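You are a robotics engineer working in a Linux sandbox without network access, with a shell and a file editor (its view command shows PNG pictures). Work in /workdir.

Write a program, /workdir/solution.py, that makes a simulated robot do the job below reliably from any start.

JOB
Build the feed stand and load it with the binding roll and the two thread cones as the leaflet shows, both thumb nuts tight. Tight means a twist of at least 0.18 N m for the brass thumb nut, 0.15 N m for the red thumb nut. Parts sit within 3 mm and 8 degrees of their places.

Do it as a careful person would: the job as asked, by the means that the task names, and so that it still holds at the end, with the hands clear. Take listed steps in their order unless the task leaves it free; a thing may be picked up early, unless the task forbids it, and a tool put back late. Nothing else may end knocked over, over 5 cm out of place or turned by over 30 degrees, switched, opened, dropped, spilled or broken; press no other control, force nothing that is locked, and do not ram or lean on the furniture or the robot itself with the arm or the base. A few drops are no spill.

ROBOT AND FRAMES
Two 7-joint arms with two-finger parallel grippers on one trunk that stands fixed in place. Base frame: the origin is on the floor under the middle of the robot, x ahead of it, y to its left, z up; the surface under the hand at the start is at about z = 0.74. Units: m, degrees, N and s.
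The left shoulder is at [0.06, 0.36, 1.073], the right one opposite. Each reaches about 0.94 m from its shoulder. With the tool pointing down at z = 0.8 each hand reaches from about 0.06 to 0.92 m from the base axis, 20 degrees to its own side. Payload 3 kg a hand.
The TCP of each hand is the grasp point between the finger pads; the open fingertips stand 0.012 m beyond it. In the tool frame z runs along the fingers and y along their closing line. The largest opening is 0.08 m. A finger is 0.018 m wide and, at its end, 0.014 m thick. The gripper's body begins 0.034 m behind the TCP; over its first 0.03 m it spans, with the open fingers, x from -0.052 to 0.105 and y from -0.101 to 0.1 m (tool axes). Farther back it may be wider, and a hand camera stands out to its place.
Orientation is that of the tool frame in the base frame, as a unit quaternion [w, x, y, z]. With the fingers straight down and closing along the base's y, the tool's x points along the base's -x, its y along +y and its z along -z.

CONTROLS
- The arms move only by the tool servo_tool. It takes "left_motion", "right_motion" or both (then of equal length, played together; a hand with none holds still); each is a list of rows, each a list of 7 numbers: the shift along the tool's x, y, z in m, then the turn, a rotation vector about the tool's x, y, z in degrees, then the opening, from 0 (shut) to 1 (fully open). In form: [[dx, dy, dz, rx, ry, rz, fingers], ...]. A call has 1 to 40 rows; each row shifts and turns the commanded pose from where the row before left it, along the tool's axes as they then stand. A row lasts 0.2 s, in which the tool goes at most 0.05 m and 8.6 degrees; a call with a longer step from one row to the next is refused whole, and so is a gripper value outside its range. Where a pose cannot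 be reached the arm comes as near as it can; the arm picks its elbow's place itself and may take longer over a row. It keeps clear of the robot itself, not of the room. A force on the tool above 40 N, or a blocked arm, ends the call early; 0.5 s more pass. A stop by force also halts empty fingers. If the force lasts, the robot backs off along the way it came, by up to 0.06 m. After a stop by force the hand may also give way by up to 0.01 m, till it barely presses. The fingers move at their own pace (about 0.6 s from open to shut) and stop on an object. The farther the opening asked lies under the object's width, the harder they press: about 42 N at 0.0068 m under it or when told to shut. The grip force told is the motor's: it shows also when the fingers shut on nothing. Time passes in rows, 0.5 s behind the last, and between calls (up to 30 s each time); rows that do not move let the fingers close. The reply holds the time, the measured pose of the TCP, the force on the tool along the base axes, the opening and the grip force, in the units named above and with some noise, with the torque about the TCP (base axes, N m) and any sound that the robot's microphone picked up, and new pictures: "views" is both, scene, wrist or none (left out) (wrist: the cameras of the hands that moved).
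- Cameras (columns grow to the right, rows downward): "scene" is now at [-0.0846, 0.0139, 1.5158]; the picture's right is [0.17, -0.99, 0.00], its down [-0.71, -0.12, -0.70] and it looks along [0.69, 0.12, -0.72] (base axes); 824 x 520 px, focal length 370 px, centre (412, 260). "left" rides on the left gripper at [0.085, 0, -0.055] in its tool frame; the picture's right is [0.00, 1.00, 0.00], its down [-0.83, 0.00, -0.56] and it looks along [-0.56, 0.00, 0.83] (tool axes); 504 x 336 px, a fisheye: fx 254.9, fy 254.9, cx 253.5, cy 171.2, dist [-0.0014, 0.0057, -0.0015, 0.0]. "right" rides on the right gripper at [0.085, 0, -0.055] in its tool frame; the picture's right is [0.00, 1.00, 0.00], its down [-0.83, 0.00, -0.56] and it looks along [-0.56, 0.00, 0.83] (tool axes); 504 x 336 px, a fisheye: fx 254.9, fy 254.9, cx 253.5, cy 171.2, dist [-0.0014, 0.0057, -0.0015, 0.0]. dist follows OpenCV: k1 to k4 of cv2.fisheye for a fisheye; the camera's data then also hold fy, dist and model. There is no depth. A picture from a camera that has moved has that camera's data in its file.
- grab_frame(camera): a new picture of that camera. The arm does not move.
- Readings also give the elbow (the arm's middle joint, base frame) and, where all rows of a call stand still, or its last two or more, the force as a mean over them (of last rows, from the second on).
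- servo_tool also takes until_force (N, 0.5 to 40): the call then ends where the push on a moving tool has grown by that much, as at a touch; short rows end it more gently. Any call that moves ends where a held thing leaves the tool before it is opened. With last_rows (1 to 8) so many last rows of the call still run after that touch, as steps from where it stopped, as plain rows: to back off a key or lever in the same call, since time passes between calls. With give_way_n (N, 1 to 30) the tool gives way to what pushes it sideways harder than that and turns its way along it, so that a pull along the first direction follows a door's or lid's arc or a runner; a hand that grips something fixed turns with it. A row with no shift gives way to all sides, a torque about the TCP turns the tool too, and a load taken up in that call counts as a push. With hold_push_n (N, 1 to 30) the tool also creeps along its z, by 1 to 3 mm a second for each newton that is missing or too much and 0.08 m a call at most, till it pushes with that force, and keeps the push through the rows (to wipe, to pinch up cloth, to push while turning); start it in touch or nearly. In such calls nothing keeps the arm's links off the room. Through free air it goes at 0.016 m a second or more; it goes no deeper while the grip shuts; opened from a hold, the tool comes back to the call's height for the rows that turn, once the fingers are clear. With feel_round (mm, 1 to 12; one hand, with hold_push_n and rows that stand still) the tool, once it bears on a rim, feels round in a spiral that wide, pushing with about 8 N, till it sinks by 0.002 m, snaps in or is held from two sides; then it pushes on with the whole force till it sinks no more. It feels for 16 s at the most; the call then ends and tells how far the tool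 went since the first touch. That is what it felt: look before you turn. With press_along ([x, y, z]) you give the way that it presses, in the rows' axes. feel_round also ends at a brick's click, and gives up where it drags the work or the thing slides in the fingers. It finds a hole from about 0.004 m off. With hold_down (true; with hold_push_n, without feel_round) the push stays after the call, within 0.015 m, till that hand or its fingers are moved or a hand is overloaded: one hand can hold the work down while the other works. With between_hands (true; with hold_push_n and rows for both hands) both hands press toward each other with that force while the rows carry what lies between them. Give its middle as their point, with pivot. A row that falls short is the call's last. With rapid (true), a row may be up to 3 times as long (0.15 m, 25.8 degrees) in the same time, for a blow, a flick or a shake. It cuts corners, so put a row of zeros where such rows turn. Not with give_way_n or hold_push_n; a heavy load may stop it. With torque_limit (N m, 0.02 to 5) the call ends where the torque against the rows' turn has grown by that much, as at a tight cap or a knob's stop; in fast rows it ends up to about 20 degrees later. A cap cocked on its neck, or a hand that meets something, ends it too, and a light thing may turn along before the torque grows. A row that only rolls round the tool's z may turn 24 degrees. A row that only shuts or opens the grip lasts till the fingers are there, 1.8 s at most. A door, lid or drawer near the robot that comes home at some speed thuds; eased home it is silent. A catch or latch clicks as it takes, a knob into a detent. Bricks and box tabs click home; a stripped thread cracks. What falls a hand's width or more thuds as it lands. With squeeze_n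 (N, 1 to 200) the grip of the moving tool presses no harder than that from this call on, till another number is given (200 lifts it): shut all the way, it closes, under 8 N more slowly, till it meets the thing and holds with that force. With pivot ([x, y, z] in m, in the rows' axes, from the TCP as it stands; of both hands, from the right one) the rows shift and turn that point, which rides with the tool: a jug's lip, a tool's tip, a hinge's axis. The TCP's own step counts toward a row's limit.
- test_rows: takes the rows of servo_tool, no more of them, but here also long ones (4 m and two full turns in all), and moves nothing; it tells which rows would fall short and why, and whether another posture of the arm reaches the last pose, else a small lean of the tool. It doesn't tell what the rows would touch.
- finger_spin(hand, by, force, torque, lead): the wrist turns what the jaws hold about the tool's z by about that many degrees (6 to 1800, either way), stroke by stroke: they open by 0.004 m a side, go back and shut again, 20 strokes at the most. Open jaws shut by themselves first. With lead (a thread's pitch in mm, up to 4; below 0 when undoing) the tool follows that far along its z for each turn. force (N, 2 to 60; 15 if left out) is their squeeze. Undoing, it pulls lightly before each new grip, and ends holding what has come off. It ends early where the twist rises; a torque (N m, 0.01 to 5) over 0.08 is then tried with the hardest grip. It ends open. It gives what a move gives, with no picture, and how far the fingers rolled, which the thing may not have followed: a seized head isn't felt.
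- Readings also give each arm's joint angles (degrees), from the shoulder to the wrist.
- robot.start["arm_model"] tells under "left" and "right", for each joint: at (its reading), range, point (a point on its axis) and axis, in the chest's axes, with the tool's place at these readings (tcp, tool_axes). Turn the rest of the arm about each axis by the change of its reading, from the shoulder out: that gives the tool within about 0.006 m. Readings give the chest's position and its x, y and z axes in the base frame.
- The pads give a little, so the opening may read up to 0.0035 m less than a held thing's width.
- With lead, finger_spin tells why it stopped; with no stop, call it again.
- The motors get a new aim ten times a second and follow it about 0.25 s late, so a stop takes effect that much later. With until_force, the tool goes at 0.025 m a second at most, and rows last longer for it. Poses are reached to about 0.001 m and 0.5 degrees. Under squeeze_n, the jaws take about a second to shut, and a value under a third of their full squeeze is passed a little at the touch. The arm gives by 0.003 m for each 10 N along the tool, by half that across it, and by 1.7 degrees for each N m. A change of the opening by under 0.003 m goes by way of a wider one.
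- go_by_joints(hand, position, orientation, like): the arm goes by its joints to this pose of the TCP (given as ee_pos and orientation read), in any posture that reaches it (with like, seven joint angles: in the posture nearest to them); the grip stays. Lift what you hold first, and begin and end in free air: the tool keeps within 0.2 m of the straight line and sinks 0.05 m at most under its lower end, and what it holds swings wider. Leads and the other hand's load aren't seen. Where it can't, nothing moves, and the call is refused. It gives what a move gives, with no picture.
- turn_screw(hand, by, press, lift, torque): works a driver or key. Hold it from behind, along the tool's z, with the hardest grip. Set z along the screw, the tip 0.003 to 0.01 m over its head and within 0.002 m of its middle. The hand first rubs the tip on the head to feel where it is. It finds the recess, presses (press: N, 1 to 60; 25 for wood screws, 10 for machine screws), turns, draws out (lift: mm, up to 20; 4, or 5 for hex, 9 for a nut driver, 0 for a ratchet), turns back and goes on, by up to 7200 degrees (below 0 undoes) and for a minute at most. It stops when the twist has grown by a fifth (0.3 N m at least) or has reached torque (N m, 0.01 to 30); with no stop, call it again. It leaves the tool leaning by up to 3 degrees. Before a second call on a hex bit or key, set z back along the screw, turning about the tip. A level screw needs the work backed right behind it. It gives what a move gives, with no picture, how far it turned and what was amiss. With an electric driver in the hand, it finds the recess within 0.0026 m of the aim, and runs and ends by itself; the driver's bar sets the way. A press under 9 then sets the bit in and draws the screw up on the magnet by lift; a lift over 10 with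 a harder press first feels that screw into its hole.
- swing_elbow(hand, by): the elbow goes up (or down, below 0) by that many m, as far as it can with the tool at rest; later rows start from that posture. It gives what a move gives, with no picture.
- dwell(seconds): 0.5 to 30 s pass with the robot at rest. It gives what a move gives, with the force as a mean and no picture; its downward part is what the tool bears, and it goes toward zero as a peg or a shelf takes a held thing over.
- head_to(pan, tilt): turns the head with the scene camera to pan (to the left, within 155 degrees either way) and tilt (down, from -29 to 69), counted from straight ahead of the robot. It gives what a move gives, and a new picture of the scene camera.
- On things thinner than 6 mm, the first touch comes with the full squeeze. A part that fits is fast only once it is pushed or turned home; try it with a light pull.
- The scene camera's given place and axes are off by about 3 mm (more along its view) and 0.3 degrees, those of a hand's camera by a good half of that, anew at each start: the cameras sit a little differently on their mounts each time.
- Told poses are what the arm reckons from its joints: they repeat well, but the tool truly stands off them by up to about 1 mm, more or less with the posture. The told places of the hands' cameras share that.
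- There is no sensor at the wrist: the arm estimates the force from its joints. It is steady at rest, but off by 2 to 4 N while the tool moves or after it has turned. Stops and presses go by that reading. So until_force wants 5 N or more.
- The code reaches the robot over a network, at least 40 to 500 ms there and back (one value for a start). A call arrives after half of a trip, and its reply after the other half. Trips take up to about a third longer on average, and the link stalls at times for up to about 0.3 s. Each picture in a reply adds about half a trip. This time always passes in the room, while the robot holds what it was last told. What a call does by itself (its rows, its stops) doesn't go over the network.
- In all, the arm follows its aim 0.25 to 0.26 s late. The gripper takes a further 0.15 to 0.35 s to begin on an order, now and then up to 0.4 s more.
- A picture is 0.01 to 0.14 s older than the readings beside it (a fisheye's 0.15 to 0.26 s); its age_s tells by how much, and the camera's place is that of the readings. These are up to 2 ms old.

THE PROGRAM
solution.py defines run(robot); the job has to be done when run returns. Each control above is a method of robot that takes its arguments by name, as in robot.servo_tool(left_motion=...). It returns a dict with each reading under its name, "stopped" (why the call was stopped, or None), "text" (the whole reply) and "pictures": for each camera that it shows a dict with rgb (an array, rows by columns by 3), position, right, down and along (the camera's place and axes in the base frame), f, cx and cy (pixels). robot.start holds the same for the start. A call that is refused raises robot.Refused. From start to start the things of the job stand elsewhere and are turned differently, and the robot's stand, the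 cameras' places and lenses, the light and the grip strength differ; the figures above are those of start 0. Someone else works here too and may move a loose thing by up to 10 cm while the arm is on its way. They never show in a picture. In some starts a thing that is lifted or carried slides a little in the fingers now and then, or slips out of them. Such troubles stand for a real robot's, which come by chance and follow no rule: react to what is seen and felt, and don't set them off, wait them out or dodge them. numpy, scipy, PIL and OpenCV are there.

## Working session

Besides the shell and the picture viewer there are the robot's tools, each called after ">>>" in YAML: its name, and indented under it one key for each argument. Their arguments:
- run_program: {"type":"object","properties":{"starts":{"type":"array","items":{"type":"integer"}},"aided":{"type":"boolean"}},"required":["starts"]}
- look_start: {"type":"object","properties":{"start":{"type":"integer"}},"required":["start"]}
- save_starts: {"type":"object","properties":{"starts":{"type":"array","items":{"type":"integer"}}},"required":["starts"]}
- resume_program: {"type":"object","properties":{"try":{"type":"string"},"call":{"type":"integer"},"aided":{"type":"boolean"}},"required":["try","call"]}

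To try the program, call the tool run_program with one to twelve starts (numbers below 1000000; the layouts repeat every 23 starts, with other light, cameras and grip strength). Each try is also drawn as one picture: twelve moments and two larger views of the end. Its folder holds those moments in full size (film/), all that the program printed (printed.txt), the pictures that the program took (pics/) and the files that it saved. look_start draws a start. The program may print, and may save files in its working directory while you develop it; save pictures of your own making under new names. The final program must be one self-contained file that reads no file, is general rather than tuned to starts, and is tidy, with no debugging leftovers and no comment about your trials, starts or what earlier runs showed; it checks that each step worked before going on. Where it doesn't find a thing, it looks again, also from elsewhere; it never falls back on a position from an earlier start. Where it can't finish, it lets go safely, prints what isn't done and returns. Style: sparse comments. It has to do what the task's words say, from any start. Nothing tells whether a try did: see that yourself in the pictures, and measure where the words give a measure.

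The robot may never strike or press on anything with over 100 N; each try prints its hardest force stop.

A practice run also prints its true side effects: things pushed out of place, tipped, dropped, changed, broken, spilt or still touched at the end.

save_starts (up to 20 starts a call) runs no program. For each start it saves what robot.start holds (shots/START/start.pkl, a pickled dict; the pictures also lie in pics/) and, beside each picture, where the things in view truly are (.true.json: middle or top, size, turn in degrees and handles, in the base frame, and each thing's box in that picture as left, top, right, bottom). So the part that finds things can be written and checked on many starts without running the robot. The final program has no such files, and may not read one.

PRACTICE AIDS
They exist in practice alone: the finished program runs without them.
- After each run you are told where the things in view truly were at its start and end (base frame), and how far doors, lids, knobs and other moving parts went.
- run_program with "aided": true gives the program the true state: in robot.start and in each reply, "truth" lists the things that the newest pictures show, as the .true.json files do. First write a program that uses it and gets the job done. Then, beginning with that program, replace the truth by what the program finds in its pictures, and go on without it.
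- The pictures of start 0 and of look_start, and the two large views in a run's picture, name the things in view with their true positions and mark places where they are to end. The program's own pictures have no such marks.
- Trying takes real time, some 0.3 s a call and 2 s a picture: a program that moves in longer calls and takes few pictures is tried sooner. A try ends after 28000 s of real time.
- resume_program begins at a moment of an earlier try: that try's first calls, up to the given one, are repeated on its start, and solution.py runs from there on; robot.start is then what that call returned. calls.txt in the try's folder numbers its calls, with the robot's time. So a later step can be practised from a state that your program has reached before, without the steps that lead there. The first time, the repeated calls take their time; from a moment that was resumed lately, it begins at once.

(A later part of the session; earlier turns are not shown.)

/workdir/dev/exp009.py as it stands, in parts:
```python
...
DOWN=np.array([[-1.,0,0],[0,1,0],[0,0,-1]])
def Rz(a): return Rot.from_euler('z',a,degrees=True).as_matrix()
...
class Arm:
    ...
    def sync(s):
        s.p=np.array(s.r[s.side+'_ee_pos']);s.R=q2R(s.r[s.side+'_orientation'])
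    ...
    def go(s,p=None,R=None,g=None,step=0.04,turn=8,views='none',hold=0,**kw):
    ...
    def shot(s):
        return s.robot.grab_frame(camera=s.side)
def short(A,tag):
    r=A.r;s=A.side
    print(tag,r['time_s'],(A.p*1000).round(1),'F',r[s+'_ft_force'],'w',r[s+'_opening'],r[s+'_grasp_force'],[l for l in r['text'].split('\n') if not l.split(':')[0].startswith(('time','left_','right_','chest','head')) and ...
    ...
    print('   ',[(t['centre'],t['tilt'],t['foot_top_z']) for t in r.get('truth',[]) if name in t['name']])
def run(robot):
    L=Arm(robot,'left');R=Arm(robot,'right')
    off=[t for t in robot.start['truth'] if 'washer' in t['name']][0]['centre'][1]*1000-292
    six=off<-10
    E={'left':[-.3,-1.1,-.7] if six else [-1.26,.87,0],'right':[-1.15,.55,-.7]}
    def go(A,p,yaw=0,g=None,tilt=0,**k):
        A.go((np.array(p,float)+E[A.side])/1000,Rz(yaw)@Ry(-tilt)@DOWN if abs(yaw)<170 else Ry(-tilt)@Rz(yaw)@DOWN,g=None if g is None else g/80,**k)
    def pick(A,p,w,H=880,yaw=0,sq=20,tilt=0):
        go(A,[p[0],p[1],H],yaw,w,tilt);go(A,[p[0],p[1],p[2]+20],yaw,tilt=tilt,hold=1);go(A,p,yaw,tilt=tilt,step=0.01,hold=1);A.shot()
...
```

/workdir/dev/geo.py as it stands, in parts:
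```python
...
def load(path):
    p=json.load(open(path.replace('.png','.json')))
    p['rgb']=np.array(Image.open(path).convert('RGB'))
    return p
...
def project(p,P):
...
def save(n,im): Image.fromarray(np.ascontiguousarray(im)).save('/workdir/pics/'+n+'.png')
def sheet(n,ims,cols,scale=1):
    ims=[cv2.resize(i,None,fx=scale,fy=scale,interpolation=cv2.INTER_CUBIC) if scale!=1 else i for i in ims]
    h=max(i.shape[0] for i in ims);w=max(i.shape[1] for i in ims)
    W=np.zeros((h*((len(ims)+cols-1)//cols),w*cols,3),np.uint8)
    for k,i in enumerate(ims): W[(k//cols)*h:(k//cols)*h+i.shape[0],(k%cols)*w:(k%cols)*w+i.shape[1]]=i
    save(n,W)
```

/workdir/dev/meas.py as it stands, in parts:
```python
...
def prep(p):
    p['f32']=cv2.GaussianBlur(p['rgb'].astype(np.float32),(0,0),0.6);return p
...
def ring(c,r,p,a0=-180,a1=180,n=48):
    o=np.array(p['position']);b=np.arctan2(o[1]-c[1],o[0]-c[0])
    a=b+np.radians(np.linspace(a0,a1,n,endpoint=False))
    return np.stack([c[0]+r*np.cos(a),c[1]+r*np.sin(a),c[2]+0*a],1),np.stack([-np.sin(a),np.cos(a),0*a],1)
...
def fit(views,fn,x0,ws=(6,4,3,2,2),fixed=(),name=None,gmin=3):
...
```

>>> resume_program:
  try: "010_start6"
  call: 124
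  aided: true

```text
start 6: the program ran to its end; ended at 379 s after 46 calls; force stops 0; side effects: feed reel nut is still touched; picture: runs/012_start6/film.png
truly, at the start (base frame, m): red felt washer middle [0.72, 0.242, 0.763], turned -90.0 degrees; white reel flange middle [0.753, 0.429, 0.759], turned 36.0 degrees; small binding roll middle [0.82, 0.248, 0.764], turned -90.0 degrees; yellow reel flange middle [0.59, 0.363, 0.76], turned 87.0 degrees; brake spring middle [0.653, 0.272, 0.769], turned -90.0 degrees; green guide roller middle [0.593, 0.245, 0.776], turned -90.0 degrees; spool pin middle [0.593, -0.205, 0.794], turned -90.0 degrees; spool plate middle [0.835, -0.218, 0.765], turned -90.0 degrees; orange foam pad middle [0.747, -0.218, 0.765], turned -90.0 degrees; cone holder middle [0.829, -0.005, 0.772], turned 48.0 degrees; small black thread cone middle [0.63, -0.427, 0.797], turned -50.0 degrees; spool pin middle [0.593, -0.257, 0.794], turned -90.0 degrees; spool plate middle [0.835, -0.306, 0.765], turned -90.0 degrees; orange foam pad middle [0.747, -0.306, 0.765], turned -90.0 degrees; cone holder middle [0.861, -0.466, 0.76], turned -137.0 degrees; small red thread cone middle [0.675, -0.239, 0.797], turned -82.0 degrees
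truly, at the end (base frame, m): white reel flange middle [0.695, 0.11, 0.775], turned 38.0 degrees; small binding roll middle [0.696, 0.111, 0.783], turned -93.0 degrees; yellow reel flange middle [0.695, 0.11, 0.804], turned 86.0 degrees; brake spring middle [0.695, 0.109, 0.821], turned -92.0 degrees; green guide roller middle [0.639, 0.04, 0.779], turned -99.0 degrees; spool pin middle [0.593, -0.205, 0.794], turned -90.0 degrees; spool plate middle [0.835, -0.218, 0.765], turned -90.0 degrees; orange foam pad middle [0.747, -0.218, 0.765], turned -90.0 degrees; cone holder middle [0.829, -0.005, 0.772], turned 48.0 degrees; small black thread cone middle [0.63, -0.427, 0.797], turned -50.0 degrees; spool pin middle [0.593, -0.257, 0.794], turned -90.0 degrees; spool plate middle [0.835, -0.306, 0.765], turned -90.0 degrees; orange foam pad middle [0.747, -0.306, 0.765], turned -90.0 degrees; cone holder middle [0.861, -0.466, 0.76], turned -137.0 degrees; small red thread cone middle [0.675, -0.239, 0.797], turned -82.0 degrees; square mast middle [0.845, -0.388, 0.842], turned -90.0 degrees
, 'cone holder', 'small red thread cone', 'square mast'] []
13 -40.9 [0.29, -0.1, 0.11] [-0.07, -0.71, 1.89] None  []
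14 -45.7 [0.02, -0.15, 0.18] [0.25, 1.28, 1.63] None  []
15 -50.3 [-0.01, 0.04, -0.01] [-0.81, 0.69, 1.58] None ['white reel flange', 'small binding roll', 'yellow reel flange', 'brake spring', 'green guide roller', 'spool pin', 'spool plate', 'orange foam pad', 'cone holder', 'small black thread cone', 'spool pin', 'spool plate', 'orange foam pad', 'cone holder', 'small red thread cone', 'square mast'] []
16 -54.8 [0.13, -0.18, 0.01] [0.01, 0.17, 1.31] None  []
17 -59.5 [0.24, 0.2, -0.34] [-0.36, 0.57, 1.71] None  []
18 -63.5 [0.11, 0.09, 0.23] [0.13, 0.81, 1.13] None ['white reel flange', 'small binding roll', 'yellow reel flange', 'brake spring', 'green guide roller', 'spool pin', 'spool plate', 'orange foam pad', 'cone holder', 'small black thread cone', 'spool pin', 'spool plate', 'orange foam pad', 'cone holder', 'small red thread cone', 'square mast'] []
19 -67.8 [0.15, 0.49, 0.4] [-0.33, 0.24, 2.15] None  []
20 -72.5 [0.04, 0.29, 0.12] [-0.01, 0.39, 2.67] None  []
21 -77.2 [0.15, -0.18, 0.16] [-0.98, 0.68, 2.04] None ['white reel flange', 'small binding roll', 'yellow reel flange', 'brake spring', 'green guide roller', 'spool pin', 'spool plate', 'orange foam pad', 'cone holder', 'small black thread cone', 'spool pin', 'spool plate', 'orange foam pad', 'cone holder', 'small red thread cone', 'square mast'] []
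22 -81.9 [0.32, 0.26, -0.03] [-0.36, 0.39, 1.54] None  []
23 -86.7 [0.34, 0.3, 0.01] [-0.04, 0.77, 2.13] None  []
24 -90.8 [0.3, 0.12, 0.46] [1.23, 0.63, 2.47] None ['white reel flange', 'small binding roll', 'yellow reel flange', 'brake spring', 'green guide roller', 'spool pin', 'spool plate', 'orange foam pad', 'cone holder', 'small black thread cone', 'spool pin', 'spool plate', 'orange foam pad', 'cone holder', 'small red thread cone', 'square mast'] []
25 -95.1 [-0.16, 0.01, 0.21] [0.62, 0.13, 1.74] None  []
26 -99.6 [0.28, 0.06, 0.11] [-0.03, 1.49, 2.4] None  []
27 -104.2 [0.19, 0.09, 0.17] [0.07, -0.01, 2.41] None ['white reel flange', 'small binding roll', 'yellow reel flange', 'brake spring', 'green guide roller', 'spool pin', 'spool plate', 'orange foam pad', 'cone holder', 'small black thread cone', 'spool pin', 'spool plate', 'orange foam pad', 'cone holder', 'small red thread cone', 'square mast'] []
28 -108.9 [0.37, 0.51, -0.05] [1.11, 1.46, 2.04] None  []
29 -113.6 [0.1, -0.02, 0.06] [1.03, 0.92, 2.32] None  []
```

```bash
cd /workdir; cut -c1-110 runs/012_start6/printed.txt; python -c "
import sys,glob; sys.path.insert(0,'dev')
from geo import *
from PIL import Image
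fs=sorted(glob.glob('runs/012_start6/pics/*_left.png'));print(fs)
ims=[np.array(Image.open(f).convert('RGB')) for f in fs[-12:]]
ims=[np.ascontiguousarray(i[::-1,::-1][20:200,150:350]) for i in ims]
sheet('a',ims,4,2.2)
"
```

```text
[] ['white reel flange', 'small binding roll', 'yellow reel flange', 'brake spring', 'green guide roller', 'sp
['white reel flange', 'small binding roll', 'yellow reel flange', 'brake spring', 'green guide roller', 'spool
[0.18, 0.04, -0.11] 38.1 0.0315
0 17.5 [0.29, -0.04, -0.24] [0.04, -2.56, -0.4] None ['white reel flange', 'small binding roll', 'yellow reel 
1 12.6 [0.22, -0.17, 0.08] [0.23, -0.64, 0.62] None  []
2 8.0 [0.14, -0.38, -0.31] [-0.58, -0.55, 0.27] None  []
3 4.0 [-0.05, 0.07, 0.08] [0.12, -0.25, 0.69] None ['white reel flange', 'small binding roll', 'yellow reel fl
4 -0.4 [-0.08, 0.02, -0.01] [-1.41, -1.82, 0.87] None  []
5 -5.0 [0.59, -0.03, 0.28] [-0.39, -0.87, 1.26] None  []
6 -9.3 [0.24, -0.1, 0.6] [-1.15, -1.12, 0.98] None ['white reel flange', 'small binding roll', 'yellow reel fl
7 -13.9 [0.17, 0.22, 0.26] [0.36, -0.42, 1.27] None  []
8 -18.5 [0.01, -0.18, 0.34] [-1.65, -0.31, 1.06] None  []
9 -23.2 [0.02, 0.01, 0.06] [-0.15, -0.17, 0.86] None ['white reel flange', 'small binding roll', 'yellow reel 
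10 -28.1 [0.31, 0.07, -0.02] [0.39, 0.12, 1.31] None  []
11 -32.4 [-0.03, 0.09, -0.42] [-0.91, 0.21, 1.21] None  []
12 -36.5 [0.16, 0.1, -0.01] [0.26, -0.9, 2.23] None ['white reel flange', 'small binding roll', 'yellow reel f
13 -40.9 [0.29, -0.1, 0.11] [-0.07, -0.71, 1.89] None  []
14 -45.7 [0.02, -0.15, 0.18] [0.25, 1.28, 1.63] None  []
15 -50.3 [-0.01, 0.04, -0.01] [-0.81, 0.69, 1.58] None ['white reel flange', 'small binding roll', 'yellow ree
16 -54.8 [0.13, -0.18, 0.01] [0.01, 0.17, 1.31] None  []
17 -59.5 [0.24, 0.2, -0.34] [-0.36, 0.57, 1.71] None  []
18 -63.5 [0.11, 0.09, 0.23] [0.13, 0.81, 1.13] None ['white reel flange', 'small binding roll', 'yellow reel f
19 -67.8 [0.15, 0.49, 0.4] [-0.33, 0.24, 2.15] None  []
20 -72.5 [0.04, 0.29, 0.12] [-0.01, 0.39, 2.67] None  []
21 -77.2 [0.15, -0.18, 0.16] [-0.98, 0.68, 2.04] None ['white reel flange', 'small binding roll', 'yellow reel
22 -81.9 [0.32, 0.26, -0.03] [-0.36, 0.39, 1.54] None  []
23 -86.7 [0.34, 0.3, 0.01] [-0.04, 0.77, 2.13] None  []
24 -90.8 [0.3, 0.12, 0.46] [1.23, 0.63, 2.47] None ['white reel flange', 'small binding roll', 'yellow reel fl
25 -95.1 [-0.16, 0.01, 0.21] [0.62, 0.13, 1.74] None  []
26 -99.6 [0.28, 0.06, 0.11] [-0.03, 1.49, 2.4] None  []
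27 -104.2 [0.19, 0.09, 0.17] [0.07, -0.01, 2.41] None ['white reel flange', 'small binding roll', 'yellow reel
28 -108.9 [0.37, 0.51, -0.05] [1.11, 1.46, 2.04] None  []
29 -113.6 [0.1, -0.02, 0.06] [1.03, 0.92, 2.32] None  []
['runs/012_start6/pics/155_left.png', 'runs/012_start6/pics/156_left.png', 'runs/012_start6/pics/160_left.png', 'runs/012_start6/pics/163_left.png', 'runs/012_start6/pics/167_left.png', 'runs/012_start6/pics/172_left.png', 'runs/012_start6/pics/176_left.png', 'runs/012_start6/pics/180_left.png', 'runs/012_start6/pics/184_left.png', 'runs/012_start6/pics/189_left.png', 'runs/012_start6/pics/193_left.png', 'runs/012_start6/pics/197_left.png', 'runs/012_start6/pics/201_left.png']
```

View /workdir/pics/a.png

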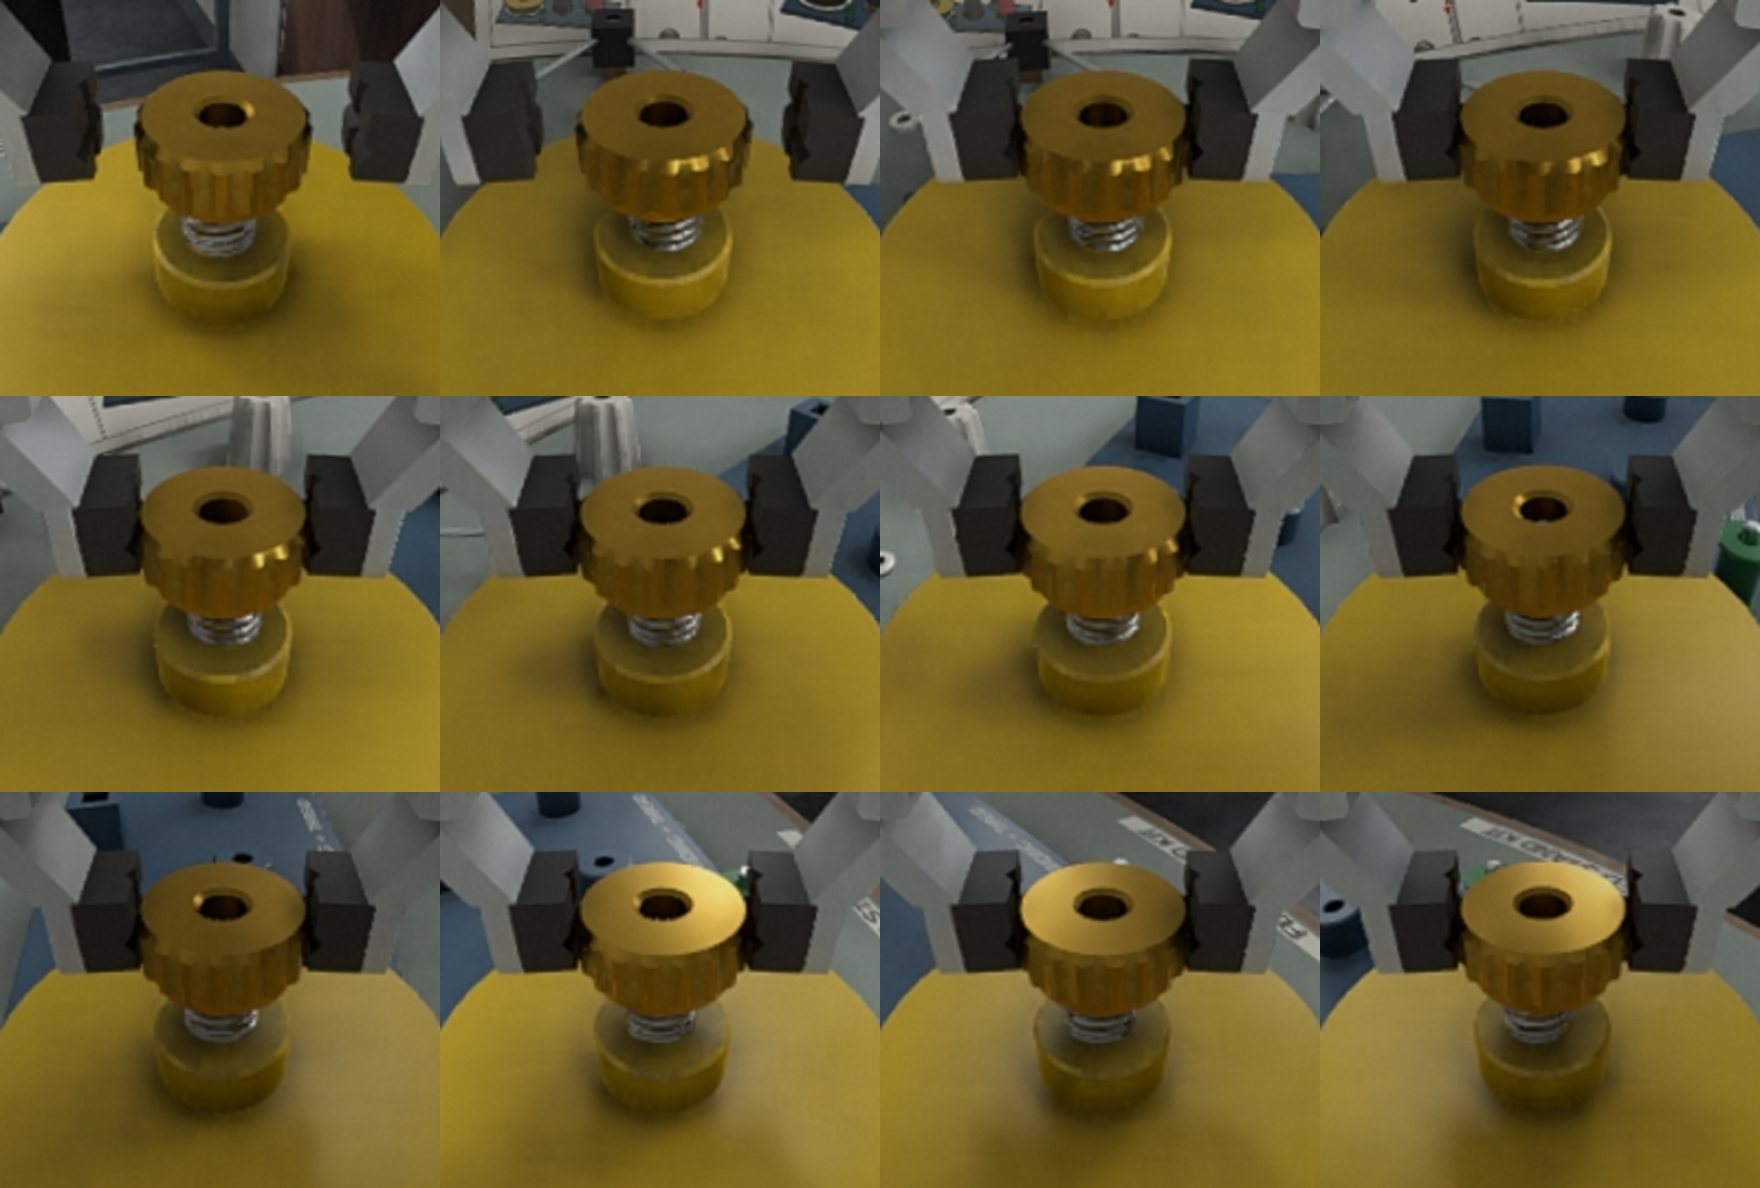

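```bash
cd /workdir; python - <<'E'
src=open('dev/exp009.py').read()
head=src[:src.index('def run(robot):')]
open('solution.py','w').write(head+'''
def mom(robot,g,n=16):
    m=[]
    for i in range(n):
        r=robot.servo_tool(left_motion=[[0,0,0,0,0,0,g]],views='none');m.append(r['left_moment'][2])
        s=[l for l in r['text'].split('\\n') if not l.startswith(('time','left_','right_','chest','head'))and 'joints allow' not in l]
        if s: print(s)
    return np.mean(m).round(2),np.std(m).round(2)
def run(robot):
    L=Arm(robot,'left')
    c=np.array([0.695,0.1098,0.8514]);tot=0
    L.go(g=0.6,hold=3)
    for k in range(22):
        L.go(c,Rz(-20)@DOWN);L.go(c,Rz(60)@DOWN,hold=2);L.shot()
        L.go(g=0,squeeze_n=200,hold=4)
        n=10 if k<8 else 6
        L.r=robot.servo_tool(left_motion=[[0,0,0,0,0,24,0]]*n+[[0]*7]*2,views='none');L.sync();tot+=24*n
        short(L,'%d'%tot);a=mom(robot,0);L.shot()
        L.go(g=0.6,hold=3);b=mom(robot,0.6)
        print('   ',tot,'held',a,'free',b)
        if k<8: L.go(c,Rz(-100)@DOWN)
        c[2]-=0.00125*24*n/360
''')
E
```

```text
(no output)
```

>>> resume_program:
  try: "009_start6"
  call: 117
  aided: false

```text
start 6: the program ran to its end; ended at 1112 s after 867 calls; force stops 4, the hardest at 40 N; side effects: none; picture: runs/013_start6/film.png
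truly, at the start (base frame, m): red felt washer middle [0.72, 0.242, 0.763], turned -90.0 degrees; white reel flange middle [0.753, 0.429, 0.759], turned 36.0 degrees; small binding roll middle [0.82, 0.248, 0.764], turned -90.0 degrees; yellow reel flange middle [0.59, 0.363, 0.76], turned 87.0 degrees; brake spring middle [0.653, 0.272, 0.769], turned -90.0 degrees; green guide roller middle [0.593, 0.245, 0.776], turned -90.0 degrees; spool pin middle [0.593, -0.205, 0.794], turned -90.0 degrees; spool plate middle [0.835, -0.218, 0.765], turned -90.0 degrees; orange foam pad middle [0.747, -0.218, 0.765], turned -90.0 degrees; cone holder middle [0.829, -0.005, 0.772], turned 48.0 degrees; small black thread cone middle [0.63, -0.427, 0.797], turned -50.0 degrees; spool pin middle [0.593, -0.257, 0.794], turned -90.0 degrees; spool plate middle [0.835, -0.306, 0.765], turned -90.0 degrees; orange foam pad middle [0.747, -0.306, 0.765], turned -90.0 degrees; cone holder middle [0.861, -0.466, 0.76], turned -137.0 degrees; small red thread cone middle [0.675, -0.239, 0.797], turned -82.0 degrees
truly, at the end (base frame, m): white reel flange middle [0.701, 0.114, 0.775], turned 36.0 degrees; small binding roll middle [0.702, 0.115, 0.783], turned -95.0 degrees; yellow reel flange middle [0.702, 0.114, 0.804], turned 84.0 degrees; brake spring middle [0.702, 0.113, 0.821], turned -94.0 degrees; green guide roller middle [0.643, 0.046, 0.779], turned -103.0 degrees; spool pin middle [0.593, -0.205, 0.794], turned -90.0 degrees; spool plate middle [0.835, -0.218, 0.765], turned -90.0 degrees; orange foam pad middle [0.747, -0.218, 0.765], turned -90.0 degrees; cone holder middle [0.829, -0.005, 0.772], turned 48.0 degrees; small black thread cone middle [0.63,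 -0.427, 0.797], turned -50.0 degrees; spool pin middle [0.593, -0.257, 0.794], turned -90.0 degrees; spool plate middle [0.835, -0.306, 0.765], turned -90.0 degrees; orange foam pad middle [0.747, -0.306, 0.765], turned -90.0 degrees; cone holder middle [0.861, -0.466, 0.76], turned -137.0 degrees; small red thread cone middle [0.675, -0.239, 0.797], turned -82.0 degrees; square mast middle [0.845, -0.388, 0.842], turned -90.0 degrees
 so far: 3, the hardest at 40 N']
['stops so far: 3, the hardest at 40 N']
['stops so far: 3, the hardest at 40 N']
['stops so far: 3, the hardest at 40 N']
['stops so far: 3, the hardest at 40 N']
['stops so far: 3, the hardest at 40 N']
['stops so far: 3, the hardest at 40 N']
['stops so far: 3, the hardest at 40 N']
['stops so far: 3, the hardest at 40 N']
['stops so far: 3, the hardest at 40 N']
['stops so far: 3, the hardest at 40 N']
['stops so far: 3, the hardest at 40 N']
['stops so far: 3, the hardest at 40 N']
['stops so far: 3, the hardest at 40 N']
['stops so far: 3, the hardest at 40 N']
['stops so far: 3, the hardest at 40 N']
['stops so far: 3, the hardest at 40 N']
['stops so far: 3, the hardest at 40 N']
    3792 held (np.float64(-0.21), np.float64(0.1)) free (np.float64(-0.1), np.float64(0.02))
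3936 1080.2 [690.6 111.9 836.9] F [-0.8, -2.8, 1.3] w 0.0304 33.8 ['stops so far: 4, the hardest at 40 N', 'stopped in row 4 (left hand): the force on the tool passed its limit at 40 N (the readings are from after the stop); the commanded pose is now the measured one']
['stops so far: 4, the hardest at 40 N']
['stops so far: 4, the hardest at 40 N']
['stops so far: 4, the hardest at 40 N']
['stops so far: 4, the hardest at 40 N']
['stops so far: 4, the hardest at 40 N']
['stops so far: 4, the hardest at 40 N']
['stops so far: 4, the hardest at 40 N']
['stops so far: 4, the hardest at 40 N']
['stops so far: 4, the hardest at 40 N']
['stops so far: 4, the hardest at 40 N']
['stops so far: 4, the hardest at 40 N']
['stops so far: 4, the hardest at 40 N']
['stops so far: 4, the hardest at 40 N']
['stops so far: 4, the hardest at 40 N']
['stops so far: 4, the hardest at 40 N']
['stops so far: 4, the hardest at 40 N']
['stops so far: 4, the hardest at 40 N']
['stops so far: 4, the hardest at 40 N']
['stops so far: 4, the hardest at 40 N']
['stops so far: 4, the hardest at 40 N']
['stops so far: 4, the hardest at 40 N']
['stops so far: 4, the hardest at 40 N']
['stops so far: 4, the hardest at 40 N']
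['stops so far: 4, the hardest at 40 N']
['stops so far: 4, the hardest at 40 N']
['stops so far: 4, the hardest at 40 N']
['stops so far: 4, the hardest at 40 N']
['stops so far: 4, the hardest at 40 N']
['stops so far: 4, the hardest at 40 N']
['stops so far: 4, the hardest at 40 N']
['stops so far: 4, the hardest at 40 N']
['stops so far: 4, the hardest at 40 N']
    3936 held (np.float64(0.03), np.float64(0.09)) free (np.float64(-0.22), np.float64(0.03))
```

```bash
cd /workdir; grep -v "^\['stops so far" runs/013_start6/printed.txt | sed 's/np.float64//g' | cut -c1-170
```

```text
240 166.4 [695.5 109.6 850.5] F [-1.2, 4.4, 1.7] w 0.0306 38.0 []
    240 held ((-0.13), (0.02)) free ((0.0), (0.03))
480 212.2 [694.4 109.5 849.7] F [-1.9, -2.3, 1.0] w 0.0306 38.0 []
    480 held ((-0.06), (0.03)) free ((-0.06), (0.03))
720 259.0 [694.9 109.6 848.5] F [1.7, 1.0, 1.2] w 0.0306 37.6 []
    720 held ((-0.06), (0.01)) free ((-0.08), (0.04))
960 306.2 [695.  109.8 848.5] F [-0.3, 0.5, 3.4] w 0.0306 38.0 []
    960 held ((-0.11), (0.03)) free ((-0.1), (0.03))
1200 354.8 [694.5 109.7 847.5] F [-2.8, 1.1, 1.3] w 0.0306 38.2 []
    1200 held ((0.08), (0.05)) free ((0.06), (0.02))
1440 400.7 [695.5 109.8 846.5] F [-1.6, 2.6, 1.7] w 0.0306 37.9 []
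    1440 held ((-0.07), (0.09)) free ((0.08), (0.04))
1680 450.1 [695.  109.7 845.6] F [-0.1, 2.0, 2.6] w 0.0306 38.1 []
    1680 held ((-0.08), (0.08)) free ((-0.13), (0.05))
1920 496.4 [694.1 109.7 844.8] F [-3.1, -1.1, 1.6] w 0.0306 38.3 []
    1920 held ((-0.05), (0.07)) free ((-0.08), (0.03))
2064 541.9 [695.  110.3 843.9] F [1.0, -1.1, 1.8] w 0.0306 38.0 []
    2064 held ((0.01), (0.08)) free ((-0.04), (0.05))
2208 583.7 [695.  110.6 844.6] F [-2.5, 2.4, 3.5] w 0.0308 38.0 []
    2208 held ((-0.26), (0.18)) free ((-0.08), (0.05))
2352 625.3 [694.9 110.4 844.7] F [5.1, -1.0, 1.9] w 0.0315 38.0 []
    2352 held ((0.01), (0.14)) free ((0.12), (0.03))
2496 668.0 [694.9 109.1 842.6] F [0.0, -1.0, 1.4] w 0.0315 38.2 []
    2496 held ((-0.07), (0.1)) free ((-0.06), (0.06))
2640 709.6 [695.1 110.5 842.8] F [0.1, 2.2, 2.2] w 0.0315 37.8 []
    2640 held ((-0.02), (0.11)) free ((-0.02), (0.05))
2784 751.4 [695.9 111.3 842.9] F [2.8, 2.0, 1.3] w 0.0313 38.5 []
    2784 held ((-0.02), (0.1)) free ((-0.14), (0.05))
2928 793.2 [697.  110.7 842.2] F [3.7, 2.1, 1.4] w 0.0313 37.4 []
    2928 held ((-0.02), (0.1)) free ((-0.05), (0.07))
3072 834.9 [696.8 111.  841. ] F [1.8, 4.0, 2.1] w 0.0311 37.0 []
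    3072 held ((0.16), (0.13)) free ((0.05), (0.02))
3216 876.0 [693.6 111.7 839.6] F [-1.5, -3.0, 0.8] w 0.0315 38.0 ['stops so far: 1, the hardest at 40 N', 'stopped in row 3 (left hand): the force on the tool passed its 
    3216 held ((-0.09), (0.11)) free ((0.02), (0.04))
3360 917.6 [696.4 111.3 838.8] F [2.4, 3.1, 1.7] w 0.0308 38.3 ['stops so far: 1, the hardest at 40 N']
    3360 held ((0.07), (0.11)) free ((-0.1), (0.04))
3504 958.7 [696.2 112.2 840.5] F [2.7, 4.4, 1.7] w 0.0311 37.8 ['stops so far: 1, the hardest at 40 N']
    3504 held ((0.3), (0.08)) free ((-0.04), (0.03))
3648 999.6 [693.4 111.  838.7] F [-3.2, -1.0, 0.3] w 0.0306 37.8 ['stops so far: 2, the hardest at 40 N', 'stopped in row 3 (left hand): the force on the tool passed its 
    3648 held ((-0.12), (0.15)) free ((-0.0), (0.03))
3792 1039.7 [694.  110.9 837.3] F [-3.5, -1.7, 1.9] w 0.0315 37.5 ['stops so far: 3, the hardest at 40 N', 'stopped in row 2 (left hand): the force on the tool passed its
    3792 held ((-0.21), (0.1)) free ((-0.1), (0.02))
3936 1080.2 [690.6 111.9 836.9] F [-0.8, -2.8, 1.3] w 0.0304 33.8 ['stops so far: 4, the hardest at 40 N', 'stopped in row 4 (left hand): the force on the tool passed its
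    3936 held ((0.03), (0.09)) free ((-0.22), (0.03))
```

```bash
cd /workdir; python -c "
import sys,glob; sys.path.insert(0,'dev')
from geo import *
from PIL import Image
fs=sorted(glob.glob('runs/013_start6/pics/*_left.png'),key=lambda f:int(f.split('/')[-1].split('_')[0]));print(len(fs))
fs=fs[-44::2]
ims=[np.array(Image.open(f).convert('RGB')) for f in fs]
ims=[np.ascontiguousarray(i[::-1,::-1][40:180,190:320]) for i in ims]
sheet('a',ims,6,2.4)
"
```

```text
44
```

View /workdir/pics/a.png

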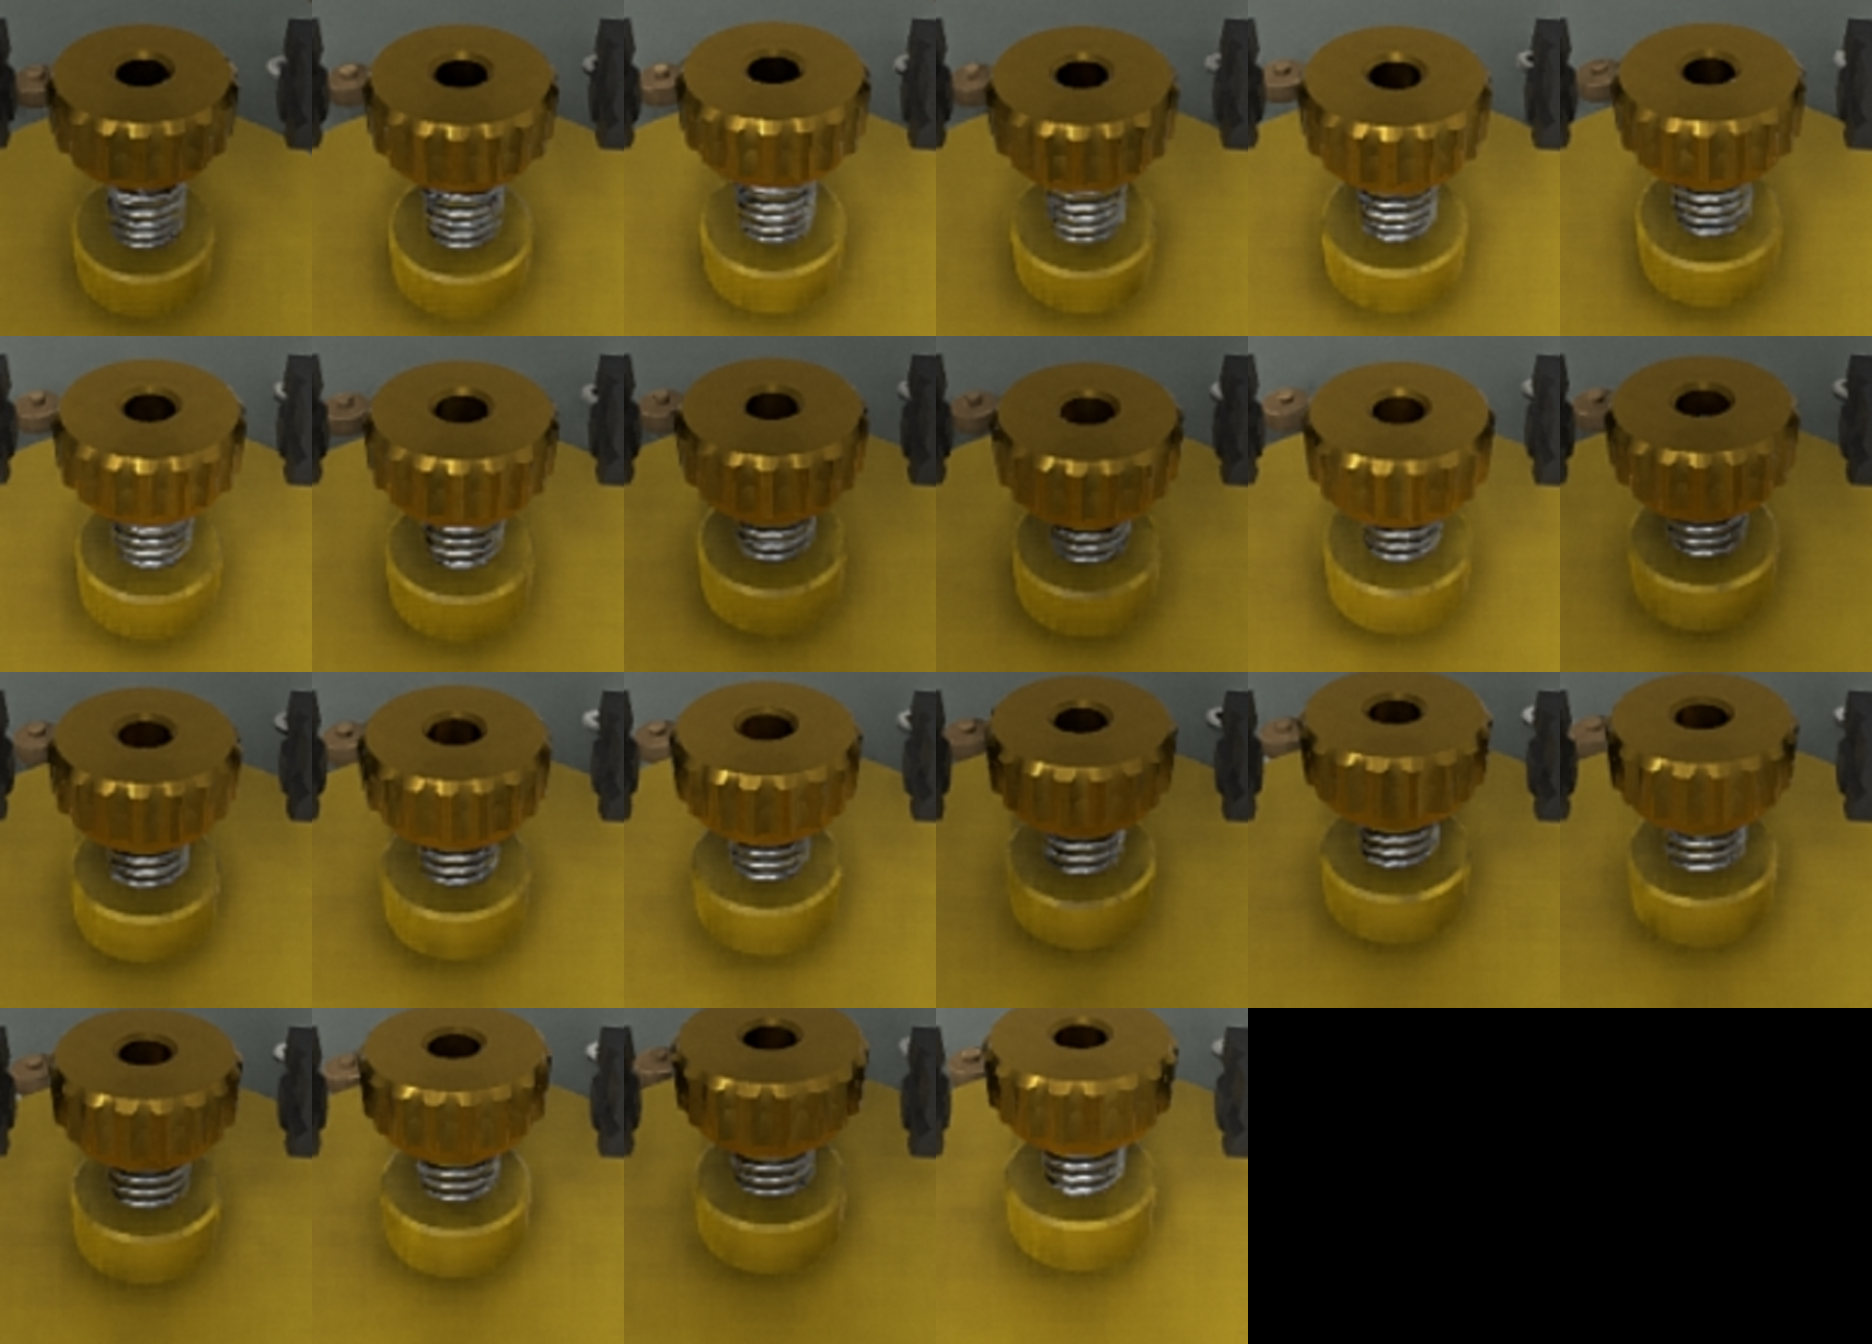

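```bash
cd /workdir; grep -i -c "crack\|sound\|heard" runs/01[0-3]*/printed.txt; cat > dev/nut1.py <<'E'
import sys,glob; sys.path.insert(0,'/workdir/dev')
from meas import *
def num(f): return int(f.split('/')[-1].split('_')[0])
def measure(f,prev,quiet=True):
    p=prep(load(f))
    def fn(x,p):
        c=[x['x'],x['y'],0]
        return [ring([x['x'],x['y'],x['z']],x['r'],p,-180,180,60),ring([x['x'],x['y'],x['z']],x['rh'],p,90,270,10),ring([x['X'],x['Y'],0.799],x['R'],p,-110,110,80),ring([x['X'],x['Y'],0.799],x['rb'],p,-70,70,20)]
    import io,contextlib
    with contextlib.redirect_stdout(io.StringIO()):
        x,ims=fit([p],fn,prev,ws=(4,3,2,2),fixed=('r','rh','rb'))
    return p,x,ims
def strip(p,x):
    a=np.radians(np.arange(0,360,1.0));zz=np.linspace(-4,-11,16)
    P=np.stack([x['x']+15.3*np.cos(a)[None]+0*zz[:,None],x['y']+15.3*np.sin(a)[None]+0*zz[:,None],x['z']+zz[:,None]+0*a[None]],-1)/1000
    m=project(p,P).astype(np.float32)
    s=cv2.remap(p['rgb'],m[...,0],m[...,1],cv2.INTER_CUBIC)
    o=np.array(p['position'])*1000;b=np.arctan2(o[1]-x['y'],o[0]-x['x'])
    vis=np.cos(a-b)>0.55
    return s*vis[None,:,None]
if __name__=='__main__':
    fs=sorted(glob.glob(sys.argv[1]+'/pics/*_left.png'),key=num)
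    S=[];I=[]
    for k,f in enumerate(fs):
        p=load(f);z=p['position'][2]*1000-55
        x0=dict(x=695,y=109.5,z=max(z,843),r=14,rh=5,X=695,Y=109.5,R=60,rb=15)
        p,x,ims=measure(f,x0)
        print(k,num(f),{a:round(float(b),2) for a,b in x.items()},round(z,1))
        S.append(strip(p,x));I+=ims
    S=np.concatenate(S);save('a',cv2.resize((255*(S/255.)**0.6).astype(np.uint8),None,fx=4,fy=2))
    sheet('b',I[:24],6)
E
python dev/nut1.py runs/013_start6 | awk '{print $1,$2,$4,$6,$8,$14,$16,$18,$21}'
```

```text
runs/010_start6/printed.txt:0
runs/011_start6/printed.txt:0
runs/012_start6/printed.txt:0
runs/013_start6/printed.txt:0
0 146 694.76, 113.91, 851.9, 693.77, 105.33, 58.65, 852.6
1 168 693.66, 110.11, 850.64, 698.82, 109.02, 58.62, 851.4
2 191 693.13, 104.34, 851.13, 694.38, 106.17, 58.98, 851.3
3 212 693.44, 110.12, 849.23, 698.9, 108.96, 58.5, 849.8
4 235 693.02, 104.48, 850.25, 694.43, 106.49, 59.04, 849.4
5 255 693.8, 109.96, 849.05, 699.02, 108.96, 58.53, 849.3
6 278 692.92, 104.4, 849.64, 694.37, 106.54, 59.1, 849.8
7 298 693.87, 110.13, 848.28, 698.99, 109.09, 58.53, 848.8
8 321 693.29, 104.76, 848.65, 693.79, 105.38, 58.64, 849.0
9 341 699.11, 109.06, 850.1, 699.62, 109.02, 58.44, 847.7
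10 363 692.98, 104.73, 847.76, 693.44, 105.35, 58.68, 847.5
11 383 692.34, 110.29, 845.54, 699.23, 109.04, 58.48, 846.8
12 405 693.31, 104.89, 846.87, 693.83, 105.52, 58.71, 847.3
13 425 699.15, 109.06, 848.99, 698.95, 108.99, 58.69, 846.5
14 447 693.08, 104.65, 846.1, 693.62, 105.39, 58.67, 845.3
15 467 698.13, 109.1, 848.24, 699.11, 109.03, 58.58, 845.7
16 489 693.18, 104.72, 845.34, 693.72, 105.5, 58.74, 844.8
17 509 694.08, 113.49, 845.18, 694.3, 112.17, 58.69, 844.4
18 529 693.22, 104.41, 844.77, 694.64, 106.39, 59.08, 844.9
19 549 695.27, 108.17, 845.49, 694.19, 112.49, 58.59, 845.5
20 570 694.94, 110.51, 843.77, 694.3, 106.7, 59.01, 845.0
21 589 695.93, 104.47, 844.15, 693.93, 112.96, 58.48, 845.3
22 610 693.08, 105.42, 844.3, 694.36, 107.36, 59.02, 843.0
23 629 693.92, 115.48, 844.8, 694.14, 114.27, 58.57, 843.1
24 650 692.62, 106.25, 844.32, 693.95, 108.23, 58.99, 843.0
25 670 695.42, 110.76, 845.74, 694.38, 114.42, 58.57, 843.8
26 690 693.14, 106.7, 844.14, 693.49, 107.16, 58.56, 842.7
27 710 696.39, 105.34, 843.74, 695.17, 115.04, 58.57, 844.4
28 730 693.88, 107.2, 844.24, 694.38, 107.86, 58.51, 842.4
29 750 695.71, 116.32, 844.71, 695.96, 115.1, 58.52, 842.9
30 770 694.52, 107.37, 844.58, 695.23, 108.33, 58.7, 841.9
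31 790 695.57, 116.54, 844.64, 695.78, 115.34, 58.57, 841.6
32 810 694.42, 107.45, 844.53, 695.08, 108.19, 58.69, 840.3
33 830 692.2, 109.41, 844.36, 693.21, 109.82, 58.58, 840.1
34 850 694.39, 107.47, 844.5, 695.06, 108.43, 58.67, 841.3
35 869 695.04, 116.99, 844.68, 695.29, 115.85, 58.5, 839.6
36 890 694.07, 108.16, 844.4, 694.65, 108.88, 58.66, 841.0
37 909 693.73, 115.5, 844.68, 695.46, 116.05, 58.53, 841.4
38 930 693.99, 107.92, 844.24, 694.53, 108.59, 58.51, 839.8
39 949 692.95, 109.01, 844.39, 693.85, 109.6, 58.56, 839.1
40 970 694.35, 108.39, 844.33, 694.91, 109.04, 58.6, 838.5
41 989 693.63, 108.97, 844.44, 694.34, 109.51, 58.64, 838.2
42 1009 694.55, 108.23, 844.28, 695.1, 108.9, 58.6, 838.6
43 1029 688.92, 109.61, 847.76, 695.96, 109.09, 60.85, 837.9
```

View /workdir/pics/a.png

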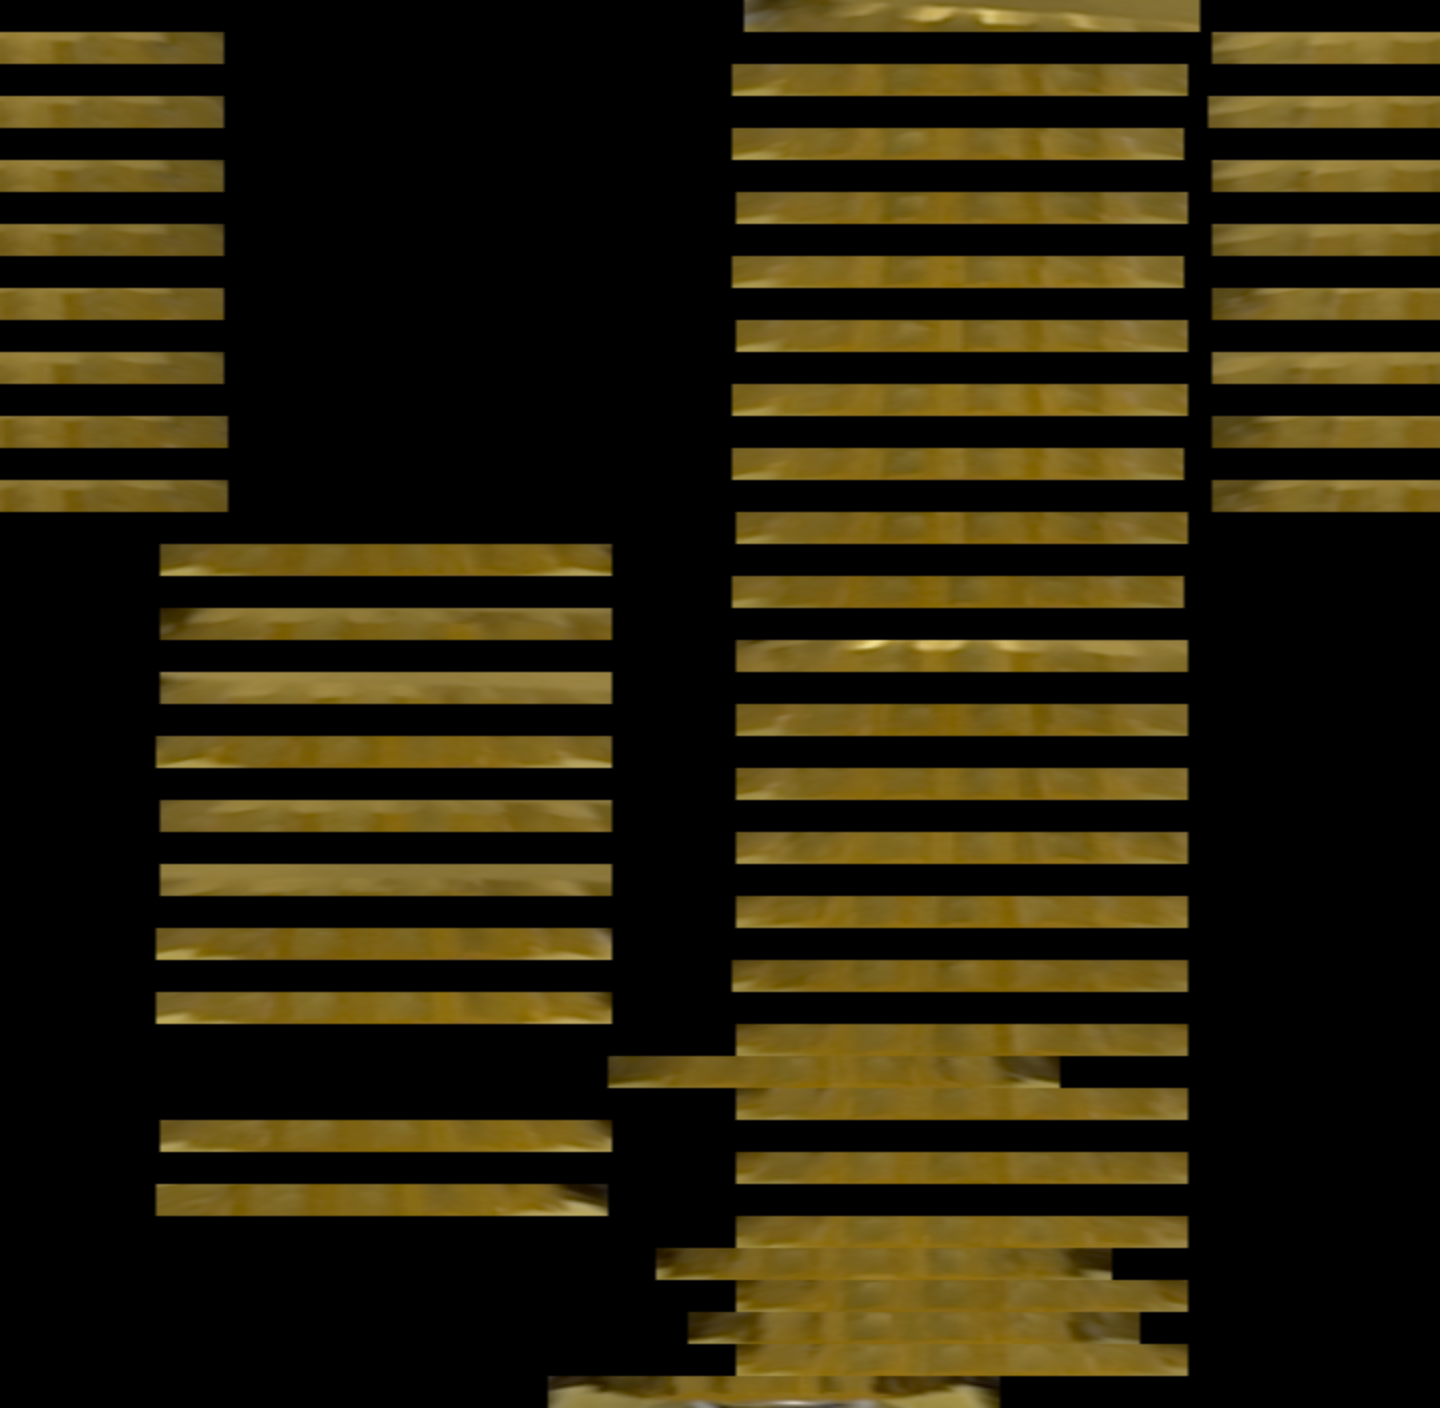

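```bash
cd /workdir; cat > dev/nut2.py <<'E'
from nut1 import *
fs=sorted(glob.glob('runs/013_start6/pics/*_left.png'),key=num)[::2]
S=[]
zs=[851.9,851.13,850.25,849.64,848.65,847.76,846.87,846.1,845.34,844.77]+[844.3]*12
for f,z in zip(fs,zs):
    p=load(f)
    p,x,ims=measure(f,dict(x=693.5,y=105+(z<844.5)*2,z=z,r=14,rh=5,X=694,Y=106,R=58.6,rb=15))
    a=np.radians(np.arange(170,310,0.25));zz=np.linspace(1,-7,40)
    P=np.stack([x['x']+15.3*np.cos(a)[None]+0*zz[:,None],x['y']+15.3*np.sin(a)[None]+0*zz[:,None],x['z']+zz[:,None]+0*a[None]],-1)/1000
    m=project(p,P).astype(np.float32)
    S.append(cv2.remap(p['rgb'],m[...,0],m[...,1],cv2.INTER_CUBIC))
S=np.concatenate(S);save('a',cv2.resize((255*(S/255.)**0.6).astype(np.uint8),None,fx=2,fy=1.3))
E
PYTHONPATH=dev python dev/nut2.py
```

```text
Traceback (most recent call last):
  File "/workdir/dev/nut2.py", line 1, in <module>
    from nut1 import *
  File "/workdir/dev/nut1.py", line 2, in <module>
    from meas import *
  File "/workdir/dev/meas.py", line 1, in <module>
    from geo import *
  File "/workdir/dev/geo.py", line 1, in <module>
    import json, pickle, numpy as np, cv2
ModuleNotFoundError: No module named 'cv2'
```

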